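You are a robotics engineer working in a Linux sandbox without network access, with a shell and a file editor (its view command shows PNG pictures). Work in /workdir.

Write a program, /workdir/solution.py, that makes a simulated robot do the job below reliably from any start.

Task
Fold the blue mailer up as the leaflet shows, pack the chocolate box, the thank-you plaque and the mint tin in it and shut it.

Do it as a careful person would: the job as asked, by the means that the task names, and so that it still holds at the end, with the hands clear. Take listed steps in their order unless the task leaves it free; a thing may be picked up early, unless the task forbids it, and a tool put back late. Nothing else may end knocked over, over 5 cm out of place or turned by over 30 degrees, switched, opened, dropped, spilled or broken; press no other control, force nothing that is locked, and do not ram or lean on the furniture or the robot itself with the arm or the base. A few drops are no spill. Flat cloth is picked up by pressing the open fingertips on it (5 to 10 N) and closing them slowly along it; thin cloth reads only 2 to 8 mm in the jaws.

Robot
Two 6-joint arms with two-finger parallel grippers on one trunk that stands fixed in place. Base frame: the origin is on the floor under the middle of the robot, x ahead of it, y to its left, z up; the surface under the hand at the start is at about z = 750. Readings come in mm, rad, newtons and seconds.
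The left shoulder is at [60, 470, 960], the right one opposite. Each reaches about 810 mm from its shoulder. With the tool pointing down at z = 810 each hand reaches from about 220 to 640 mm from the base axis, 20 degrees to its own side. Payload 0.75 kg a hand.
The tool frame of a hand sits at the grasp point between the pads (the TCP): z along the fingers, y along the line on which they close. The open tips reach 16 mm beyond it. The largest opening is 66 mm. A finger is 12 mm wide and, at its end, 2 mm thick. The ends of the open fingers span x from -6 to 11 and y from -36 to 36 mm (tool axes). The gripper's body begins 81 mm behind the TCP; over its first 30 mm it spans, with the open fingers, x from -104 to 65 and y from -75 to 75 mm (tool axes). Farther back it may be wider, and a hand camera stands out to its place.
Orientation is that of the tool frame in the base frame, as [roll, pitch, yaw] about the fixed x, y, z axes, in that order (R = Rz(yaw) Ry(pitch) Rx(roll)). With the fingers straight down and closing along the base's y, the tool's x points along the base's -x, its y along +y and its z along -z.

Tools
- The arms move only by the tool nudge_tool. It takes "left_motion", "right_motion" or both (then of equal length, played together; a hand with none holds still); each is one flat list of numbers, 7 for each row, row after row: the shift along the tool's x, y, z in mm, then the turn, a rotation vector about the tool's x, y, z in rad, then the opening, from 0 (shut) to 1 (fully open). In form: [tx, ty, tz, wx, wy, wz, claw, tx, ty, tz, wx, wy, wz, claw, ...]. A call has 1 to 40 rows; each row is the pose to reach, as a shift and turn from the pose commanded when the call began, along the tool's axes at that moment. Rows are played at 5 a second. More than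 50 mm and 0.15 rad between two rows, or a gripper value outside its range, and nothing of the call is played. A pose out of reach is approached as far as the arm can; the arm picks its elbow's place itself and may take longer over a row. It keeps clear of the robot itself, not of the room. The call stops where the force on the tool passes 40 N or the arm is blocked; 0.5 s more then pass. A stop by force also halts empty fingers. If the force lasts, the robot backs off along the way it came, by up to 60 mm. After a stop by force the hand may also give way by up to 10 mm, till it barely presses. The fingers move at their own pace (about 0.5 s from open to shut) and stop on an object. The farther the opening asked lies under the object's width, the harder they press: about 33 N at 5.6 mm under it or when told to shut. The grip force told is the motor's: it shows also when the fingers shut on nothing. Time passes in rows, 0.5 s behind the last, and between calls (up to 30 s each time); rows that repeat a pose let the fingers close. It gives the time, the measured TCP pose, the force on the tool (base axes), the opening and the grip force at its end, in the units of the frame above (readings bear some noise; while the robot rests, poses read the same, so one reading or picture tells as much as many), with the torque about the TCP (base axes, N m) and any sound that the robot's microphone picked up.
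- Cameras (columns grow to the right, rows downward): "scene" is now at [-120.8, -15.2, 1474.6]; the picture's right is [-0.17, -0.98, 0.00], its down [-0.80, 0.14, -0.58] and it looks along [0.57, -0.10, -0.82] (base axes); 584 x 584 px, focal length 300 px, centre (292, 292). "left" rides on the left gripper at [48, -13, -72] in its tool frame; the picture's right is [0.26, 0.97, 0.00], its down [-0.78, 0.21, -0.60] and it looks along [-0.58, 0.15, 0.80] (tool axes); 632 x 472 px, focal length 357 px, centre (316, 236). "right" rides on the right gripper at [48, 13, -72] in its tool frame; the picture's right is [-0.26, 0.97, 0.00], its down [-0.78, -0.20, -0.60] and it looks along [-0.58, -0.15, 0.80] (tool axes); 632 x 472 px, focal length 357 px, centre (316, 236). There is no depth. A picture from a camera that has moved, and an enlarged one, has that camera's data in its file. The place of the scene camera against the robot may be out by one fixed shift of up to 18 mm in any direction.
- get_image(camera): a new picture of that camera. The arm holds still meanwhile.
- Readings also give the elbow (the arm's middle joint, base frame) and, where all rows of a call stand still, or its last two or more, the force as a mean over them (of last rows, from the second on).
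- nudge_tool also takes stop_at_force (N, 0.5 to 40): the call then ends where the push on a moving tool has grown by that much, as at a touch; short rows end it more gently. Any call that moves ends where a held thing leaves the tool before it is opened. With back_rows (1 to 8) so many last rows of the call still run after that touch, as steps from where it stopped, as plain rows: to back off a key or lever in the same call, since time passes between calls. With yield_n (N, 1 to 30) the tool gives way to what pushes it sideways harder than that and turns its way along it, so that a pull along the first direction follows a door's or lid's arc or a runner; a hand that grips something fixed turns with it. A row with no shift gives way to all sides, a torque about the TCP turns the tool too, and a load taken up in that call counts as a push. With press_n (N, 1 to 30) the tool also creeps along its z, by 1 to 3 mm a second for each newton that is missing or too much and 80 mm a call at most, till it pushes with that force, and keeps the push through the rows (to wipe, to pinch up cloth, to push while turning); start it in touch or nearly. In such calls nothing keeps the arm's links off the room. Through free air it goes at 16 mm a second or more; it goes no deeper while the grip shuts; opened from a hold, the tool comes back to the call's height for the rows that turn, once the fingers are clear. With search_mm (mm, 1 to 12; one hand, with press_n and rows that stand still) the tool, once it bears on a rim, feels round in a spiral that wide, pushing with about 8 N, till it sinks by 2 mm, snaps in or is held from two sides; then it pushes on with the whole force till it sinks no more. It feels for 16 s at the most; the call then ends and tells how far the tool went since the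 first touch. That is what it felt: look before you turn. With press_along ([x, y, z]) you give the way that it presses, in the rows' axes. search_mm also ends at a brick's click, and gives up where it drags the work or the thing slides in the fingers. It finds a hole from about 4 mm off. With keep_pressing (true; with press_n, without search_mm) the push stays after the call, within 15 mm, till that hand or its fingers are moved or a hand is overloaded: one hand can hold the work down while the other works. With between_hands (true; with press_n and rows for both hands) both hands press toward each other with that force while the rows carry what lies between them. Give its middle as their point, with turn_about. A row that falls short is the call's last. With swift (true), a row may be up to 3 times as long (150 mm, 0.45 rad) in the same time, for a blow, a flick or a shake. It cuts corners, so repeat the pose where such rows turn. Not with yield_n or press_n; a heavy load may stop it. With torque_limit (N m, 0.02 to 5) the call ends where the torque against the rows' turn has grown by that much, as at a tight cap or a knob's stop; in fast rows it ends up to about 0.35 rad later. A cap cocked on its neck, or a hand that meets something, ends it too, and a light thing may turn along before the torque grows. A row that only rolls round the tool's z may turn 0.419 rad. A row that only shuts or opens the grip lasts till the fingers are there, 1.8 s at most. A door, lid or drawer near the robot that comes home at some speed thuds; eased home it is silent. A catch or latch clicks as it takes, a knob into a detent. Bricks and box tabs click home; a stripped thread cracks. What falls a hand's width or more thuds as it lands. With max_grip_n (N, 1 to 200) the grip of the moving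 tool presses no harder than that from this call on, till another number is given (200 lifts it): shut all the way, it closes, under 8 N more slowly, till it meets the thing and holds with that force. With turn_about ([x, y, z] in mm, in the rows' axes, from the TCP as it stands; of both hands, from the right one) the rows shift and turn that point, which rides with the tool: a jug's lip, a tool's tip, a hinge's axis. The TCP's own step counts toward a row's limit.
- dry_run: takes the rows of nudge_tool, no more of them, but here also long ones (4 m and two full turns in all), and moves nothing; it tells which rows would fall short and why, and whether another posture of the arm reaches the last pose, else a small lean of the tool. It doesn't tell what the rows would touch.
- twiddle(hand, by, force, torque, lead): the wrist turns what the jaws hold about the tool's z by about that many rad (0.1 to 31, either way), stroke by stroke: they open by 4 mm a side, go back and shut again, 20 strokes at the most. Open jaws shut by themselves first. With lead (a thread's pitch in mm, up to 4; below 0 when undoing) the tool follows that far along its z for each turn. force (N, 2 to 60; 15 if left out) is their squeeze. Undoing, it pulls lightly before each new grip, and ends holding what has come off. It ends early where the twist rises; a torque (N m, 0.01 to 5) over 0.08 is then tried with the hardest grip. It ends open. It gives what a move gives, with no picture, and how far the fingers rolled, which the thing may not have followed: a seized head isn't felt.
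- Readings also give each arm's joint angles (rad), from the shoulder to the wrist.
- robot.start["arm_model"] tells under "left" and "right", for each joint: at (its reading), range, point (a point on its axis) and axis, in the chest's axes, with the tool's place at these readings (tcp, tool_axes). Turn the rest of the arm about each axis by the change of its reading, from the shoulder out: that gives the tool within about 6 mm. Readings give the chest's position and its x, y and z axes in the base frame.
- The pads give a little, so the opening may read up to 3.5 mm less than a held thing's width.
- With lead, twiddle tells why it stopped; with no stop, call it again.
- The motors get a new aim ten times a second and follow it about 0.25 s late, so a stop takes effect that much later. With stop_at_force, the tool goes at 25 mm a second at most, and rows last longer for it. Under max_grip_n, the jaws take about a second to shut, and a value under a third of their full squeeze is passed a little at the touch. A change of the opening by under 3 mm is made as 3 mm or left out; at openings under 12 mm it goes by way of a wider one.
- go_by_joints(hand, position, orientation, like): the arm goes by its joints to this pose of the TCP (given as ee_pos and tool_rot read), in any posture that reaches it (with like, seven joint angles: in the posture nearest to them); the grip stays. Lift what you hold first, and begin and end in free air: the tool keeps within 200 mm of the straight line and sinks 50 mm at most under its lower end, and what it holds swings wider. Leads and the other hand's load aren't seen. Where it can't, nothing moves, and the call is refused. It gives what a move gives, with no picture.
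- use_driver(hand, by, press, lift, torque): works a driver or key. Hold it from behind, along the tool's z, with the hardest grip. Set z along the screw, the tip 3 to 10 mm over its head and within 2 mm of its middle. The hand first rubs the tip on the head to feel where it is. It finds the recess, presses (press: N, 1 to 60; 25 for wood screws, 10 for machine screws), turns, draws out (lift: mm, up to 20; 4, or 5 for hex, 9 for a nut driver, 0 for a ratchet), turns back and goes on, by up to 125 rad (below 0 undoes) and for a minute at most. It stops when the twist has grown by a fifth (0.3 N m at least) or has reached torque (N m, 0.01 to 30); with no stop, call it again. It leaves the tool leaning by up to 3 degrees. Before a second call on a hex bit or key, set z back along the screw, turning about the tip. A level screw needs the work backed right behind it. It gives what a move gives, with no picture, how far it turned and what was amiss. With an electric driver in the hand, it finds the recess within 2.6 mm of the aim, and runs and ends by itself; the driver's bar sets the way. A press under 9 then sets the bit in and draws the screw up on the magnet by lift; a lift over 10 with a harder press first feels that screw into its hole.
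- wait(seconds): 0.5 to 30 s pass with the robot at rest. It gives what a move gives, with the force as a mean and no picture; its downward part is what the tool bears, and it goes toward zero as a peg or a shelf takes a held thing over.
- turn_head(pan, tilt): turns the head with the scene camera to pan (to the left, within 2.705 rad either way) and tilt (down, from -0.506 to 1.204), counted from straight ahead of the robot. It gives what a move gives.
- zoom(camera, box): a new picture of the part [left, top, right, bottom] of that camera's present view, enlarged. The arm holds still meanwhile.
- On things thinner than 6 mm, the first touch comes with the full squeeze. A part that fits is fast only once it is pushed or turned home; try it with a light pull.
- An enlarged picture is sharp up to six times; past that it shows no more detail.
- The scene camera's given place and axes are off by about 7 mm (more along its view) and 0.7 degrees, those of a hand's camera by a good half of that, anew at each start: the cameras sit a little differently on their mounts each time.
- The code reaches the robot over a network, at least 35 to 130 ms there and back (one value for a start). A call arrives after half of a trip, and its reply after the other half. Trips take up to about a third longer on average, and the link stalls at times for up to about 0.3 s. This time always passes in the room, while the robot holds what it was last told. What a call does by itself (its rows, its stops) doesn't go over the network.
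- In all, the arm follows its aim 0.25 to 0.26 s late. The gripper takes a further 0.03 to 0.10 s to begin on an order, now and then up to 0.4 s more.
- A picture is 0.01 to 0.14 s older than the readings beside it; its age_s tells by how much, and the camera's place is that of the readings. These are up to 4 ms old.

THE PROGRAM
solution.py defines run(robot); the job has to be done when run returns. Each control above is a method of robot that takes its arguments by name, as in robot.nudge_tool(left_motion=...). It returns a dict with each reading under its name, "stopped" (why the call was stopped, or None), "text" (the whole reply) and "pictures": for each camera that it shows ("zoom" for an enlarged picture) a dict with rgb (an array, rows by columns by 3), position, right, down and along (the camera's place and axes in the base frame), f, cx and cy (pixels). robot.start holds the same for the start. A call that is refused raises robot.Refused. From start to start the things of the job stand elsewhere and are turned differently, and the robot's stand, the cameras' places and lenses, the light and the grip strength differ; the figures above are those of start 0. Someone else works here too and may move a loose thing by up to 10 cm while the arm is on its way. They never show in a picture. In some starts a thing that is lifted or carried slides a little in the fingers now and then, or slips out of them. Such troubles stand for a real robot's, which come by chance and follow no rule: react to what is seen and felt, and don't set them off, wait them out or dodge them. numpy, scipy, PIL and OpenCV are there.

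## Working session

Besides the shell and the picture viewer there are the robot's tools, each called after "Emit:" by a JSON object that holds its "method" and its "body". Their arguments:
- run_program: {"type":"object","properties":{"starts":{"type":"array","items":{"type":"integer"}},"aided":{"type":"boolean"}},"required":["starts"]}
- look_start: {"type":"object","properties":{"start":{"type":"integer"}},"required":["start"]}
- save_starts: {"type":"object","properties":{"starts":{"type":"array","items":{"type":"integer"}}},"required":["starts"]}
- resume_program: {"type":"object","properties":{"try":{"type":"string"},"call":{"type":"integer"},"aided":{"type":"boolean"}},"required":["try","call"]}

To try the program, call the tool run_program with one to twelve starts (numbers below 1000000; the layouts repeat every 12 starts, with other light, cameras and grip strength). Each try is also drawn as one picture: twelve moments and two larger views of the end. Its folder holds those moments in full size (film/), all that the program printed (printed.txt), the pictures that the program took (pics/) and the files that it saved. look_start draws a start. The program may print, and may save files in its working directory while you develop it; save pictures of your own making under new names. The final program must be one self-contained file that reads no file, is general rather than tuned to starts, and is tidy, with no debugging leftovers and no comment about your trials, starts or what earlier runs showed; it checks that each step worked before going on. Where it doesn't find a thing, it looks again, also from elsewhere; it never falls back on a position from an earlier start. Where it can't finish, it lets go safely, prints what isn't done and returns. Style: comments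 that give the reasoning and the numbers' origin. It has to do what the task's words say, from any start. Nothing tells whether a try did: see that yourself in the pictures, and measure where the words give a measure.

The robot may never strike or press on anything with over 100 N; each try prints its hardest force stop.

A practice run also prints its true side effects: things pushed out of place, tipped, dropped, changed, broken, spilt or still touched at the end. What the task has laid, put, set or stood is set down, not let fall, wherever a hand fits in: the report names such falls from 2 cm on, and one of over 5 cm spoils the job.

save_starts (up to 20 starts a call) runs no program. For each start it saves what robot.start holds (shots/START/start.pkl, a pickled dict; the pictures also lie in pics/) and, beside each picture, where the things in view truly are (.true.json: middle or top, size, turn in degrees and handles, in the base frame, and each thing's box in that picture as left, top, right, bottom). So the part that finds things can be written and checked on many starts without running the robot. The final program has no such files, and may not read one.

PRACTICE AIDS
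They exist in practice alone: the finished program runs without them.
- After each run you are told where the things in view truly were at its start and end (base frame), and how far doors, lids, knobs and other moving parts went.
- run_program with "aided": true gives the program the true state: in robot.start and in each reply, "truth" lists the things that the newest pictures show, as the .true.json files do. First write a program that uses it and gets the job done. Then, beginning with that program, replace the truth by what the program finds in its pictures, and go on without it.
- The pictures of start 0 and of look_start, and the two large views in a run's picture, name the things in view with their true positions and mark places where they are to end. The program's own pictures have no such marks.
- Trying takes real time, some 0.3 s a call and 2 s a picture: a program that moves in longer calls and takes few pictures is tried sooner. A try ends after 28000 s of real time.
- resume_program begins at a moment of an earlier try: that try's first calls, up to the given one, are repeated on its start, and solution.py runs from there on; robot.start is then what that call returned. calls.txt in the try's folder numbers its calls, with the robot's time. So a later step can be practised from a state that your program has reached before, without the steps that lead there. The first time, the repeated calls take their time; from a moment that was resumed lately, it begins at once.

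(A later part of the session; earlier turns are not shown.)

Emit:
{"method": "resume_program", "body": {"try": "109_start57", "call": 474, "aided": true}}

```text
start 57: the program ran to its end; ended at 1240 s after 106 calls; force stops 0; side effects: none; picture: runs/110_start57/film.png
truly, at the start (base frame, mm): blue mailer middle [285.0, -40.0, 751.0], turned -87.0 degrees; chocolate box middle [416.0, 382.0, 758.0], turned -91.0 degrees; blue mailer inside top [289.0, -39.0, 753.0], turned -87.0 degrees; thank-you plaque middle [298.0, -398.0, 758.0], turned -121.0 degrees; mint tin middle [398.0, -318.0, 758.0], turned -96.0 degrees; blue mailer right inner wall middle [296.0, -256.0, 751.0], turned to 0.0 degrees (shut 90.0, open 0.0); blue mailer left outer wall middle [277.0, 96.0, 751.0], turned to -0.0 degrees (shut 90.0, open 0.0); blue mailer right wall top middle [294.0, -216.0, 751.0], turned to 0.0 degrees (shut 90.0, open 0.0); blue mailer left back ear middle [371.0, 85.0, 751.0], turned to 0.0 degrees (shut 90.0, open 0.0); blue mailer left wall top middle [275.0, 137.0, 751.0], turned to 0.0 degrees (shut 90.0, open 0.0); blue mailer back wall middle [379.0, -35.0, 751.0], turned to -0.0 degrees (shut 90.0, open 0.0); blue mailer front wall middle [191.0, -45.0, 751.0], turned to -0.0 degrees (shut 90.0, open 0.0); blue mailer right back ear middle [384.0, -155.0, 751.0], turned to 0.0 degrees (shut 90.0, open 0.0); blue mailer left inner wall middle [273.0, 177.0, 751.0], turned to 0.0 degrees (shut 90.0, open 0.0); blue mailer right outer wall middle [292.0, -176.0, 751.0], turned to -0.0 degrees (shut 90.0, open 0.0); blue mailer right lid wing middle [476.0, -145.0, 751.0], turned to 0.0 degrees (shut 90.0, open 0.0)
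truly, at the end (base frame, mm): blue mailer middle [388.0, 3.0, 751.0], turned -82.0 degrees; blue mailer left wall top middle [375.0, 97.0, 827.0], turned to 88.8 degrees (shut 90.0, open 0.0); blue mailer right wall top middle [402.0, -92.0, 827.0], turned to 88.0 degrees (shut 90.0, open 0.0); blue mailer left outer wall middle [374.0, 100.0, 789.0], turned to 89.6 degrees (shut 90.0, open 0.0); blue mailer right front ear middle [371.0, -96.0, 788.0], turned to 89.5 degrees (shut 90.0, open 0.0); blue mailer left front ear middle [343.0, 92.0, 788.0], turned to 89.5 degrees (shut 90.0, open 0.0); blue mailer left inner wall middle [375.0, 93.0, 790.0], turned to 90.6 degrees (shut 90.0, open 0.0); blue mailer right outer wall middle [402.0, -95.0, 789.0], turned to 89.6 degrees (shut 90.0, open 0.0); blue mailer left lid wing middle [378.0, 85.0, 797.0], turned to 98.5 degrees (shut 90.0, open 0.0); blue mailer right inner wall middle [401.0, -88.0, 790.0], turned to 91.5 degrees (shut 90.0, open 0.0); blue mailer right lid wing middle [402.0, -79.0, 797.0], turned to 98.5 degrees (shut 90.0, open 0.0)
truly, parts that move: blue mailer right inner wall turns from 90 (shut) to 0 (open) degrees: 0 at the start, 0 to 109.8 on the way, 91.5 at the end; blue mailer left outer wall turns from 90 (shut) to 0 (open) degrees: -0 at the start, -0 to 90.3 on the way, 89.6 at the end; blue mailer right wall top turns from 90 (shut) to 0 (open) degrees: 0 at the start, -1.4 to 98.4 on the way, 88 at the end; blue mailer left back ear turns from 90 (shut) to 0 (open) degrees: 0 at the start, -78.9 to 172 on the way, 89.5 at the end; blue mailer left wall top turns from 90 (shut) to 0 (open) degrees: 0 at the start, 0 to 99.5 on the way, 88.8 at the end; blue mailer back wall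 turns from 90 (shut) to 0 (open) degrees: -0 at the start, -0 to 161.9 on the way, 91 at the end; blue mailer front wall turns from 90 (shut) to 0 (open) degrees: -0 at the start, -0 to 156.3 on the way, 89.3 at the end; blue mailer right back ear turns from 90 (shut) to 0 (open) degrees: 0 at the start, -78.9 to 172 on the way, 89.5 at the end
580 DONE
```

```bash
cd /workdir && cut -c1-150 runs/110_start57/dev.txt | grep -v "err \[[^]]*\] $" | head -60; cat runs/110_start57/printed.txt | tail -5
```

```text
474 PACK THE THANK-YOU PLAQUE t=1026
477   at [379.9  -2.2   0. ] err [-0.3 -0.4 -0.1] 3 looks
516 PACK THE MINT TIN t=1084
537 LOWER THE LID t=1117
543   side view lid=-50/-50 tf=62/61 rw=99 lw=99
551   at [390.7   0.5  -0. ] err [-0.5 -0.2 -0.1] lid=13/11 
555   side view lid=12/11 tf=61/60 rw=99 lw=99
555 SHUT THE LID t=1162
571   at [386.5   2.1   8.2] err [-2.4 -0.1  0.1] lid=63 tf=88 
575   side view lid=87/91 tf=90/60 rw=98 lw=98
580 DONE
580 DONE
```

View /workdir/runs/110_start57/film.png

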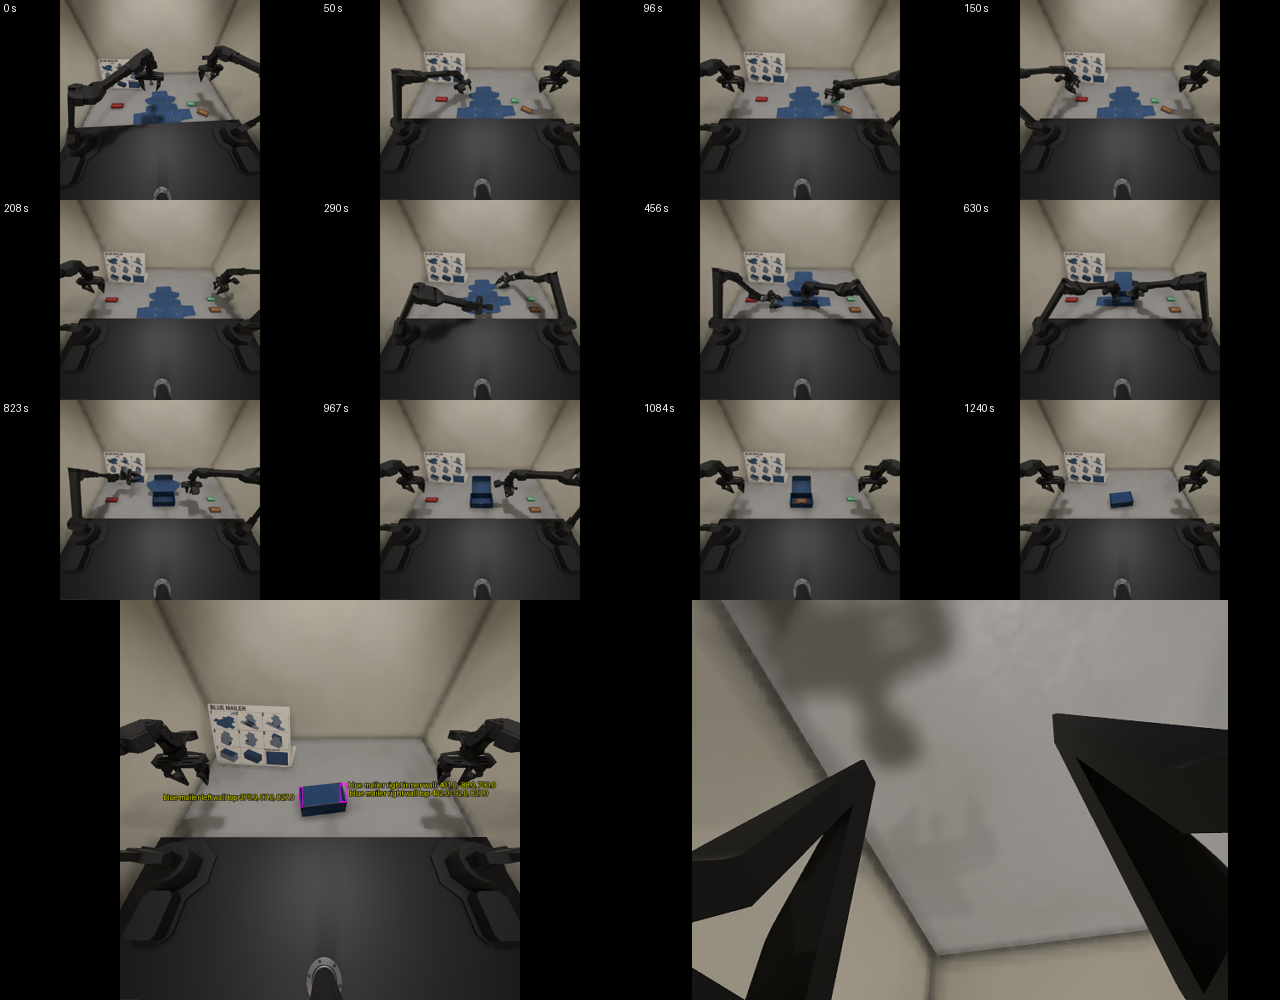

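```bash
cd /workdir && cp -r dev/src dev/src_110 && cat dev/src/p1.py dev/src/p3.py
```

```text
"""Folds a roll-end mailer from its flat blank, packs three things in it and shuts it.

The arms' readings are degrees off and the folds need millimetres, so the program first calibrates
both arms and all cameras on the blank's known outline. After that the scene camera measures the
mailer's place and fold angles before and after every step, and a step that has not taken is redone.

Lengths are in mm, forces in N; angles are in degrees, except joint angles (rad).
"""
import re
from collections import defaultdict, namedtuple
from contextlib import suppress
from functools import partial

import cv2
import numpy as np
from scipy import ndimage
from scipy.spatial.transform import Rotation


class Trouble(Exception):
    """A step cannot go on as planned."""


# ---------------------------------------------------------------------------------- geometry

def rx(deg):
    c, s = np.cos(np.radians(deg)), np.sin(np.radians(deg))
    return np.array([[1, 0, 0], [0, c, -s], [0, s, c]])


def ry(deg):
    c, s = np.cos(np.radians(deg)), np.sin(np.radians(deg))
    return np.array([[c, 0, s], [0, 1, 0], [-s, 0, c]])


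def rz(deg):
    c, s = np.cos(np.radians(deg)), np.sin(np.radians(deg))
    return np.array([[c, -s, 0], [s, c, 0], [0, 0, 1]])


def rotvec(matrix):
    return Rotation.from_matrix(matrix).as_rotvec()


def rotmat(vector):
    return cv2.Rodrigues(np.array(vector, float))[0]


def unit(v):
    return np.asarray(v, float) / np.linalg.norm(v, axis=-1, keepdims=True)


def wrap(deg, period=360):
    return (deg + period / 2) % period - period / 2


def grid(*axes):
    """All combinations of the axes' values, one to a row."""
    return np.stack(np.meshgrid(*axes, indexing='ij'), -1).reshape(-1, len(axes))


TABLE = 750.0
DECK_X, DECK_Z = 168.0, 833.0     # front top edge of the robot's own deck, which overhangs the table


def placed(pose):
    """Rotation and origin of a frame that lies on the table at pose = (x, y, yaw)."""
    return rz(pose[2]), np.array([pose[0], pose[1], TABLE])


# ---------------------------------------------------------------------------------- the arms

HANDS = ('left', 'right')
SIDE = {'left': 1, 'right': -1}
OTHER = {'left': 'right', 'right': 'left'}

# Links and joint ranges from robot.start["arm_model"]. Both arms are built alike; the left one
# only counts three of its joints the other way round.
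UPPER_ARM, FOREARM, WRIST_TO_TCP = np.array([59.55, 0, 300.0]), 300.0, 199.7
JOINT_MIN = np.array([-3.054, -1.815, 0.035, -3.054, -1.832, -3.054])
JOINT_MAX = np.array([3.054, 1.221, 3.106, 3.054, 2.199, 3.054])
JOINT_SIGN = {'left': np.array([-1, 1, 1, -1, 1, -1]), 'right': np.ones(6)}
FLANGE = np.array([[0, 0, 1.0], [0, 1, 0], [-1, 0, 0]])
DOWN = np.diag([-1.0, 1, -1])
JAWS = 66.0
# The fingers in the tool frame, measured in the hand cameras' pictures: the end of the shut pair, and
# three edges near the end of an open one. A finger's outer flank slopes by 22 degrees.
FINGERTIP = np.array([2.8, 0, 15.4])
FINGER_EDGES = (((-0.1, 32.4, 15.4), (5.7, 32.4, 15.4)),
                ((-2.7, 32.6, 13.5), (-6.0, 33.4, 3.3)),
                ((8.1, 35.0, 13.5), (10.2, 39.2, 3.3)))


def shoulder(hand):
    return np.array([60.0, 470.0 * SIDE[hand], 960.0])


def chain(hand, q):
    """TCP, tool axes, joint axes and a point on each joint axis."""
    a = np.degrees(q)
    top, turn = shoulder(hand), rz(a[0])
    upper = turn @ ry(a[1])
    elbow = top + upper @ UPPER_ARM
    fore = upper @ ry(a[2] - 90)
    wrist = elbow + fore[:, 0] * FOREARM
    rolled = fore @ rx(a[3])
    end = rolled @ ry(a[4]) @ rx(a[5])
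    axes = np.array([[0, 0, 1.0], turn[:, 1], turn[:, 1], fore[:, 0], rolled[:, 1], end[:, 0]])
    return wrist + end[:, 0] * WRIST_TO_TCP, end @ FLANGE, axes, np.array([top, top, elbow, wrist, wrist, wrist])


def forward(hand, q):
    return chain(hand, q)[:2]


def flipped(q):
    """The other wrist posture that gives the same tool pose."""
    return q + [0, 0, 0, np.pi, -2 * q[4], np.pi]


def inverse(hand, tcp, rot, near=None):
    """Elbow-up joint angles: the wrist posture nearest to near, else the one bent downward."""
    wrist = tcp - rot[:, 2] * WRIST_TO_TCP - shoulder(hand)
    span, upper = np.linalg.norm(wrist), np.linalg.norm(UPPER_ARM)
    if not 30 < span < upper + FOREARM - 0.01:
        raise Trouble(f'the {hand} arm cannot reach that far')
    crank = np.arctan2(UPPER_ARM[0], UPPER_ARM[2])
    q1 = np.arctan2(wrist[1], wrist[0])
    q2 = (np.arctan2(np.hypot(*wrist[:2]), wrist[2]) - crank
          - np.arccos((upper**2 + span**2 - FOREARM**2) / (2 * upper * span)))
    q3 = np.pi + crank - np.arccos((upper**2 + FOREARM**2 - span**2) / (2 * upper * FOREARM))
    m = (rz(np.degrees(q1)) @ ry(np.degrees(q2 + q3) - 90)).T @ rot @ FLANGE.T
    q = np.array([q1, q2, q3, np.arctan2(m[1, 0], -m[2, 0]), np.arccos(np.clip(m[0, 0], -1, 1)),
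                  np.arctan2(m[0, 1], m[0, 2])])
    if near is None:
        return q
    return min((near + wrap(k - near, 2 * np.pi) for k in (q, flipped(q))), key=lambda k: np.abs(k - near).sum())


def arm_balls(hand, q, opening):
    """Balls (middle, radius) that together hold the arm, to tell what it hides."""
    tcp, rot, _, (top, _, elbow, wrist, _, _) = chain(hand, q)
    balls = [((0, s * (opening / 2 + y), z), r) for s in (1, -1) for y, z, r in ((0, 8, 11), (6, -12, 19), (12, -42, 28))]
    balls += [((0, y, -82), 34) for y in (-55, 0, 55)] + [((0, 0, z), 52) for z in (-130, -170, -210)]
    balls += [((50, 0, -82), 28), ((-40, 0, -118), 30), ((-85, 0, -114), 40)]
    links = np.r_[np.linspace(wrist, elbow, 7), np.linspace(elbow, top, 7)]
    return [(tcp + rot @ middle, r) for middle, r in balls] + [(middle, 52) for middle in links]


def tool(azimuth, tilt, roll=0):
    """Fingers that lean by tilt from straight down, toward azimuth.

    At roll 0 the jaws close level and the hand camera is underneath; at 180 it is on top.
    """
    return rz(azimuth) @ ry(-tilt) @ DOWN @ rz(roll)


# ---------------------------------------------------------------------------------- the mailer
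# Its frame: origin on the table under the middle of the base, u toward the lid, v to the left.
# All sizes are measured on the flat blank; the creases lie in the card's middle plane.

CARD = 2.8
MID = CARD / 2
HALF_DEPTH, HALF_WIDTH = 56.5, 98.1     # from the middle of the base to its creases
FRONT_EDGE, LID_CREASE, TUCK_CREASE = -130.5, 131.4, 241.4
WING_CREASE, WING_EDGE = 87.2, 152.0
SIDE_WALL = 78.6                        # from the base to the middle of a side's top
INNER_EDGE = 251.5                      # free edge of an inner wall, between its tabs


class Panel:
    """A flat convex piece of the blank that turns up about hinge (two points, in the turn's sense)."""

    def __init__(self, parent, hinge, outline, cut):
        self.parent, self.outline = parent, np.array(outline, float)
        self.hinge = np.array([*hinge[0], 0.0])
        self.axis = unit(np.array([*hinge[1], 0.0]) - self.hinge)
        ends = np.roll(self.outline, -1, axis=0)
        self.normals = unit((ends - self.outline)[:, ::-1] * [1, -1])
        self.normals *= np.sign(((self.outline - self.outline.mean(0)) * self.normals).sum(1))[:, None]
        self.reach = (self.outline * self.normals).sum(1)
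        # Points every 4 mm along the rim; cut has a "c" for each side that is a cut, not a crease.
        rim = [(*(a + unit(b - a) * along), 0, *normal, 0, kind == 'c')
               for a, b, normal, kind in zip(self.outline, ends, self.normals, cut)
               for length in [np.linalg.norm(b - a)] if length > 6
               for along in np.linspace(2.5, length - 2.5, int(length / 4))]
        rim = np.array([p for p in rim if not is_notch_or_tab(*p[:2])], float)
        self.rim, self.outward, self.cut = rim[:, :3], rim[:, 3:6], rim[:, 6] > 0

    def outside(self, points):
        """How far points of the panel's plane lie outside it; below zero inside."""
        return (points[:, :2] @ self.normals.T - self.reach).max(1)


def is_notch_or_tab(u, v):
    return (u < FRONT_EDGE + 1 and abs(v) < 14) or (abs(v) > INNER_EDGE - 1 and 16 < abs(u) < 43)


def make_panels():
    def strip(near, far, half):
        return [(near, half), (far, half), (far, -half), (near, -half)]

    def across(u):
        return (u, 0), (u, -np.sign(u))

    tuck = [(TUCK_CREASE, 82), (284, 82), (295, 79), (304, 70.5), (307, 59)]
    panels = {
        'base': Panel(None, across(HALF_DEPTH)[::-1], strip(-HALF_DEPTH, HALF_DEPTH, HALF_WIDTH), '----'),
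        'front wall': Panel('base', across(-HALF_DEPTH), strip(-HALF_DEPTH, FRONT_EDGE, 94.9), '-c--'),
        'back wall': Panel('base', across(HALF_DEPTH), strip(HALF_DEPTH, LID_CREASE, 94.9), '----'),
        'lid': Panel('back wall', across(LID_CREASE), strip(LID_CREASE, TUCK_CREASE, WING_CREASE), '----'),
        'tuck flap': Panel('lid', across(TUCK_CREASE), tuck + [(u, -v) for u, v in tuck[::-1]], 'c' * 9 + '-')}
    ear = [(59.3, 94.9), (59.3, 143), (63, 146.5), (113.5, 146.5), (127, 121), (128.5, 94.9)]
    wing = [(132, WING_CREASE), (134, 100), (137.5, 111), (146, 124), (160, 138), (178.5, WING_EDGE),
            (209.5, WING_EDGE), (231.5, WING_CREASE)]

    def band(near, far, half_near, half_far):
        return [(half_near, near), (half_far, far), (-half_far, far), (-half_near, near)]

    for hand, s in SIDE.items():
        for name, parent, outline, cut in (
                ('back ear', 'back wall', ear, 'ccccc-'),
                ('front ear', 'front wall', [(-u, v) for u, v in ear], 'ccccc-'),
                ('wing', 'lid', wing, 'ccccccc-'),
                ('outer wall', 'base', band(HALF_WIDTH, 173.3, 57.5, 57.5), 'c-c-'),
                ('wall top', hand + ' outer wall', band(173.3, 180.1, 53.5, 53.5), 'c-c-'),
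                ('inner wall', hand + ' wall top', band(180.1, INNER_EDGE, 53.5, 50.7), 'ccc-')):
            crease = s * outline[0][1]
            panels[f'{hand} {name}'] = Panel(parent, ((0, crease), (s, crease)), np.array(outline) * [1, s], cut)
    return panels


PANELS = make_panels()


def panel_frames(pose, angles):
    """Rotation and origin that carry each panel from the flat blank to where it is folded.

    With its back wall only a little bent, the blank tips over onto its lid half. The base's angle tells
    how far it then stands up, so the back wall's is counted from the table.
    """
    rot, origin = placed(pose)
    angles = {**angles, 'back wall': angles.get('back wall', 0) + angles.get('base', 0)}
    frames = {None: (rot, origin + [0, 0, MID])}
    for name, panel in PANELS.items():
        rot, origin = frames[panel.parent]
        turn = rotmat(np.radians(angles.get(name, 0)) * panel.axis)
        frames[name] = rot @ turn, origin + rot @ (panel.hinge - turn @ panel.hinge)
    del frames[None]
    return frames


# The things to pack, in the order of the stack: length, width and height.
THINGS = {'chocolate box': (110, 50, 17), 'thank-you plaque': (90, 52, 16), 'mint tin': (70, 45, 16)}
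# Their colours against the table's grey, as log(red / green) and log(green / blue).
TINTS = {'chocolate box': (1.2, 0.0), 'thank-you plaque': (0.39, 0.48), 'mint tin': (-0.62, 0.35)}


# ---------------------------------------------------------------------------------- moving

# The joints are soft and have friction. Measured in free air and against the table, a joint rests
# lower than told by SAG, trails by LAG the way it last turned, and gives way by STIFFNESS (N m / rad).
SAG = np.radians([0, 0.7, 0.25, 0, 0.15, 0])
LAG = np.radians([0.1, 0.85, 0.47, 0.25, 0.2, 0.15])
STIFFNESS = np.array([50, 265, 227, 14, 45, 10.4])
UP = np.array([0, 0, 1.0])
FULL_GRIP = 200     # lifts the limit on the grip

# Where the working fingertip is to go, in the rig's frame, and the force it is to exert there.
# rot and opening stay as they are if left out; rows sets the pace, a fifth of a second each.
Goal = namedtuple('Goal', 'tip rot opening rows force', defaults=(None, None, None, (0, 0, 0)))


def between(first, last, share):
    return first @ rotmat(share * rotvec(first.T @ last))


def turn_between(first, last):
    return np.linalg.norm(rotvec(first.T @ last))


class Arm:
    """Moves one fingertip to true places, by commanding what the soft, miscalibrated arm needs."""

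    def __init__(self, rig, hand):
        self.rig, self.hand, self.side = rig, hand, SIDE[hand]
        self.opening = self.width()
        self.finger = 0         # the one that works: 1 or -1 along the tool's y, or 0 for their middle
        self.grip = FULL_GRIP   # the most that the jaws may squeeze
        self.laden = False      # whether it carries one of the things
        self.way_back = []      # joint angles and openings since the hand last stood free
        self.sent = self.reading()     # the commanded pose
        self.restart()

    def restart(self):
        """Goes on from where the arm really is."""
        self.q = self.joints()
        self.trail, self.bias, self.force = np.zeros(6), np.zeros(6), np.zeros(3)

    def width(self):
        return self.rig.reply[f'{self.hand}_width']

    def load(self):
        return np.linalg.norm(self.rig.reply[f'{self.hand}_contact_force'])

    def reading(self):
        reply = self.rig.reply
        return (np.array(reply[f'{self.hand}_ee_pos']),
                Rotation.from_euler('xyz', reply[f'{self.hand}_tool_rot']).as_matrix())

    def joints(self):
        """The joint angles as read; the tool's pose gives them more finely than their own readings."""
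        coarse = np.delete(self.rig.reply[f'{self.hand}_joint angles'], 2) * JOINT_SIGN[self.hand]
        return inverse(self.hand, *self.reading(), coarse)

    def tip_in_tool(self, opening):
        return FINGERTIP + [0, self.finger * opening / 2, 0]

    def tip_at(self, q):
        offsets, shift, _ = self.rig.calibration.arm(self.hand)
        (tcp, rot), (axes, origin) = forward(self.hand, q + offsets), self.rig.frame
        return (tcp + shift + rot @ self.tip_in_tool(self.opening) - origin) @ axes, axes.T @ rot

    def aim(self):
        """Where the fingertip is meant to be, and the tool's axes."""
        return self.tip_at(self.q)

    def miss(self):
        """How far the fingertip is from there."""
        return self.tip_at(self.joints())[0] - self.aim()[0]

    def balls(self):
        offsets, shift, _ = self.rig.calibration.arm(self.hand)
        return [(middle + shift, radius) for middle, radius in arm_balls(self.hand, self.joints() + offsets, self.width())]

    def joints_for(self, tip, rot, opening, near=None, flip=False):
        offsets, shift, _ = self.rig.calibration.arm(self.hand)
        axes, origin = self.rig.frame
        tcp = origin + axes @ (tip - rot @ self.tip_in_tool(opening)) - shift
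        q = inverse(self.hand, tcp, axes @ rot, None if near is None else near + offsets)
        q = (wrap(flipped(q), 2 * np.pi) if flip else q) - offsets
        if np.any(q < JOINT_MIN + 0.02) or np.any(q > JOINT_MAX - 0.02):
            raise Trouble(f'the {self.hand} arm would pass a joint limit')
        return q

    def plan(self, goals):
        """Joint angles, opening and force for each row of a way along straight lines."""
        (tip, rot), opening, force, q, steps = self.aim(), self.opening, self.force, self.q, []
        for goal in goals:
            to_tip, to_force = np.array(goal.tip, float), np.array(goal.force, float)
            to_rot = rot if goal.rot is None else goal.rot
            to_opening = opening if goal.opening is None else goal.opening
            rows = goal.rows or int(max(np.linalg.norm(to_tip - tip) / 30, turn_between(rot, to_rot) / 0.11)) + 1
            for share in np.arange(1, rows + 1) / rows:
                width = opening + share * (to_opening - opening)
                q = self.joints_for(tip + share * (to_tip - tip), between(rot, to_rot, share), width, q)
                steps.append((q, width, force + share * (to_force - force)))
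            tip, rot, opening, force = to_tip, to_rot, to_opening, to_force
        return steps

    def command(self, q, opening, force):
        """The pose to send so that the joints come to q and the fingertip exerts the force."""
        self.trail = np.clip(self.trail + (q - self.q) / np.radians(0.15), -1, 1)
        self.q, self.opening, self.force = q, opening, force
        tcp, rot, axes, points = chain(self.hand, q)
        torque = np.cross(axes, tcp + rot @ self.tip_in_tool(opening) - points) @ (self.rig.frame[0] @ force) / 1000
        return (*forward(self.hand, q - SAG + LAG * self.trail + self.bias + torque / STIFFNESS), opening)

    def go(self, *goals, grip=None):
        self.grip = grip or self.grip
        self.rig.move({self: goals})

    def bear(self, *goals):
        """Goes through goals that press ever harder, while the reading, friction and all, stays well off the 40 N stop."""
        for goal in goals:
            self.go(goal)
            if self.load() > 25:
                self.rig.wait(3)     # a crease gives way meanwhile
                if self.load() > 25:
                    break

    def learn(self, gain=0.8):
        """Makes up for the error that is left in free air. The first joint's is half friction."""
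        self.bias = self.bias + gain * np.array([0.5, 1, 1, 1, 1, 1]) * (self.q - self.joints())

    def swing(self, tip, rot, opening, flip=False):
        """Goes to a new posture through free air, turning all joints evenly; flip bends the wrist upward."""
        goal = self.joints_for(np.array(tip, float), rot, opening, flip=flip)
        self.bias = np.zeros(6)
        if self.q[4] * goal[4] < 0:     # rows cannot lead the wrist through its straight posture
            straight = self.q + (goal - self.q) * self.q[4] / (self.q[4] - goal[4])
            bend = np.array([0, 0, 0, 0, 0.2 * np.sign(self.q[4]), 0])
            self._turn_joints(straight + bend, opening)
            self.hop(straight - bend)
        self._turn_joints(goal, opening)
        if np.linalg.norm(self.miss()) > 12:     # more than friction explains: the count of the rows has gone astray
            self.hop(goal)
        self.free()

    def _turn_joints(self, goal, opening):
        # A joint moves the fingers by up to 700 mm a radian; this keeps a row under about 40 mm.
        rows = int(np.linalg.norm((goal - self.q) * [17, 17, 14, 8, 8, 8])) + 1
        self.rig.play({self: [(q, opening, np.zeros(3)) for q in np.linspace(self.q, goal, rows + 1)[1:]]})

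    def hop(self, q):
        """A short move by joints."""
        self.trail = np.clip(self.trail + (q - self.q) / np.radians(0.15), -1, 1)
        self.q = q
        self.reset_command(*forward(self.hand, q))

    def reset_command(self, tcp, rot):
        """Rows count from the commanded pose, which no reading tells. After this it is known exactly."""
        self.sent, q = self.reading(), inverse(self.hand, tcp, rot, self.joints())
        self.rig.call('go_by_joints', hand=self.hand, position=tcp.tolist(),
                      orientation=Rotation.from_matrix(rot).as_euler('xyz').tolist(),
                      like=np.insert(q * JOINT_SIGN[self.hand], 2, 0).tolist())
        self.sent = tcp, rot

    def free(self):
        """Notes that the hand stands free here."""
        self.way_back = [(self.q, self.opening)]

    def back_off(self):
        """Returns along the way it came to where it last stood free, which puts back what it carries."""
        steps = [(q, opening, np.zeros(3)) for q, opening in self.way_back[::-1]]
        dropped, self.laden, self.grip = self.laden and self.width() < 30, False, FULL_GRIP
        if len(steps) > 1 and not dropped:     # what has dropped may lie on that way
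            self.rig.play({self: steps})
        self.free()


class Rig:
    """The robot, with its newest readings and the frame in which goals are given."""

    def __init__(self, robot):
        self.robot, self.reply, self.heard = robot, robot.start, ''
        self.calibration, self.frame = Calibration(), placed((0, 0, 0))
        self.arms = [Arm(self, hand) for hand in HANDS]

    def call(self, control, **arguments):
        try:
            reply = getattr(self.robot, control)(**arguments)
        except self.robot.Refused as refusal:
            raise Trouble(f'{control} was refused: {refusal}') from None
        if 'left_ee_pos' in reply:
            self.reply = reply
        self.heard += ''.join(line for line in reply['text'].splitlines() if line.startswith('heard'))
        return reply

    def wait(self, seconds):
        self.call('wait', seconds=seconds)

    def move(self, ways):
        """Plays a list of goals for each arm in ways, together."""
        self.play({arm: arm.plan(goals) for arm, goals in ways.items()})

    def play(self, plans):
        count = max(map(len, plans.values()))
        plans = {arm: plan + plan[-1:] * (count - len(plan)) for arm, plan in plans.items()}
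        held = {arm: (*arm.sent, arm.opening) for arm in self.arms}
        poses = {arm: [held[arm]] + [arm.command(*step) for step in plans[arm]] for arm in plans}
        # A row may be 50 mm and 0.15 rad long at most; longer ones are split for both hands alike.
        rows = []
        for k in range(count):
            pairs = {arm: poses[arm][k:k + 2] for arm in plans}
            parts = 1 + int(max(max(np.linalg.norm(b[0] - a[0]) / 48, turn_between(a[1], b[1]) / 0.145)
                                for a, b in pairs.values()))
            rows += [(k, {arm: (a[0] + share * (b[0] - a[0]), between(a[1], b[1], share), a[2] + share * (b[2] - a[2]))
                          for arm, (a, b) in pairs.items()}) for share in np.arange(1, parts + 1) / parts]
        done = shortfalls = 0
        try:
            while done < len(rows):
                before = {arm: arm.sent for arm in plans}
                reply = self._send([row for _, row in rows[done:done + 40]])
                stop, short = reply['stopped'], next((reply[key] for key in reply if 'out of reach' in key), None)
                last = re.search(r'row (\d+)', stop or short or '')
                played = int(last[1]) - 1 if last else min(40, len(rows) - done)
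                done += played
                if stop:     # every stop makes the present pose the commanded one, for both hands
                    for arm in self.arms:
                        arm.sent = arm.reading()
                    # Card that slides out between the fingers is reported as lost, but that is meant to happen.
                    if 'held thing left' not in stop or any(arm.laden for arm in plans):
                        raise Trouble(stop)
                    rows = [(k, {**held, **row}) for k, row in rows]
                elif short:     # the call has ended somewhere in this row, which is left out
                    for arm in plans:
                        arm.reset_command(*(rows[done - 1][1][arm][:2] if played else before[arm]))
                    done, shortfalls = done + 1, shortfalls + 1
                    if shortfalls > 2:
                        raise Trouble(short)
        except Trouble:
            count = max(0, rows[min(done, len(rows) - 1)][0] - 2)
            for arm in self.arms:
                arm.restart()
            raise
        finally:
            for arm, plan in plans.items():
                arm.way_back += [step[:2] for step in plan[:count]]
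        if any(arm.laden and arm.width() < 30 for arm in plans):
            raise Trouble('the thing has slipped from the fingers')

    def _send(self, rows):
        motions = {f'{arm.hand}_motion': [float(number) for tcp, rot, opening in (row[arm] for row in rows)
                                          for number in (*(tcp - arm.sent[0]) @ arm.sent[1], *rotvec(arm.sent[1].T @ rot),
                                                         np.clip(opening / JAWS, 0, 1))] for arm in rows[0]}
        reply = self.call('nudge_tool', **motions, max_grip_n=min(arm.grip for arm in rows[0]))
        for arm, (tcp, rot, _) in rows[-1].items():
            arm.sent = tcp, rot
        return reply
```

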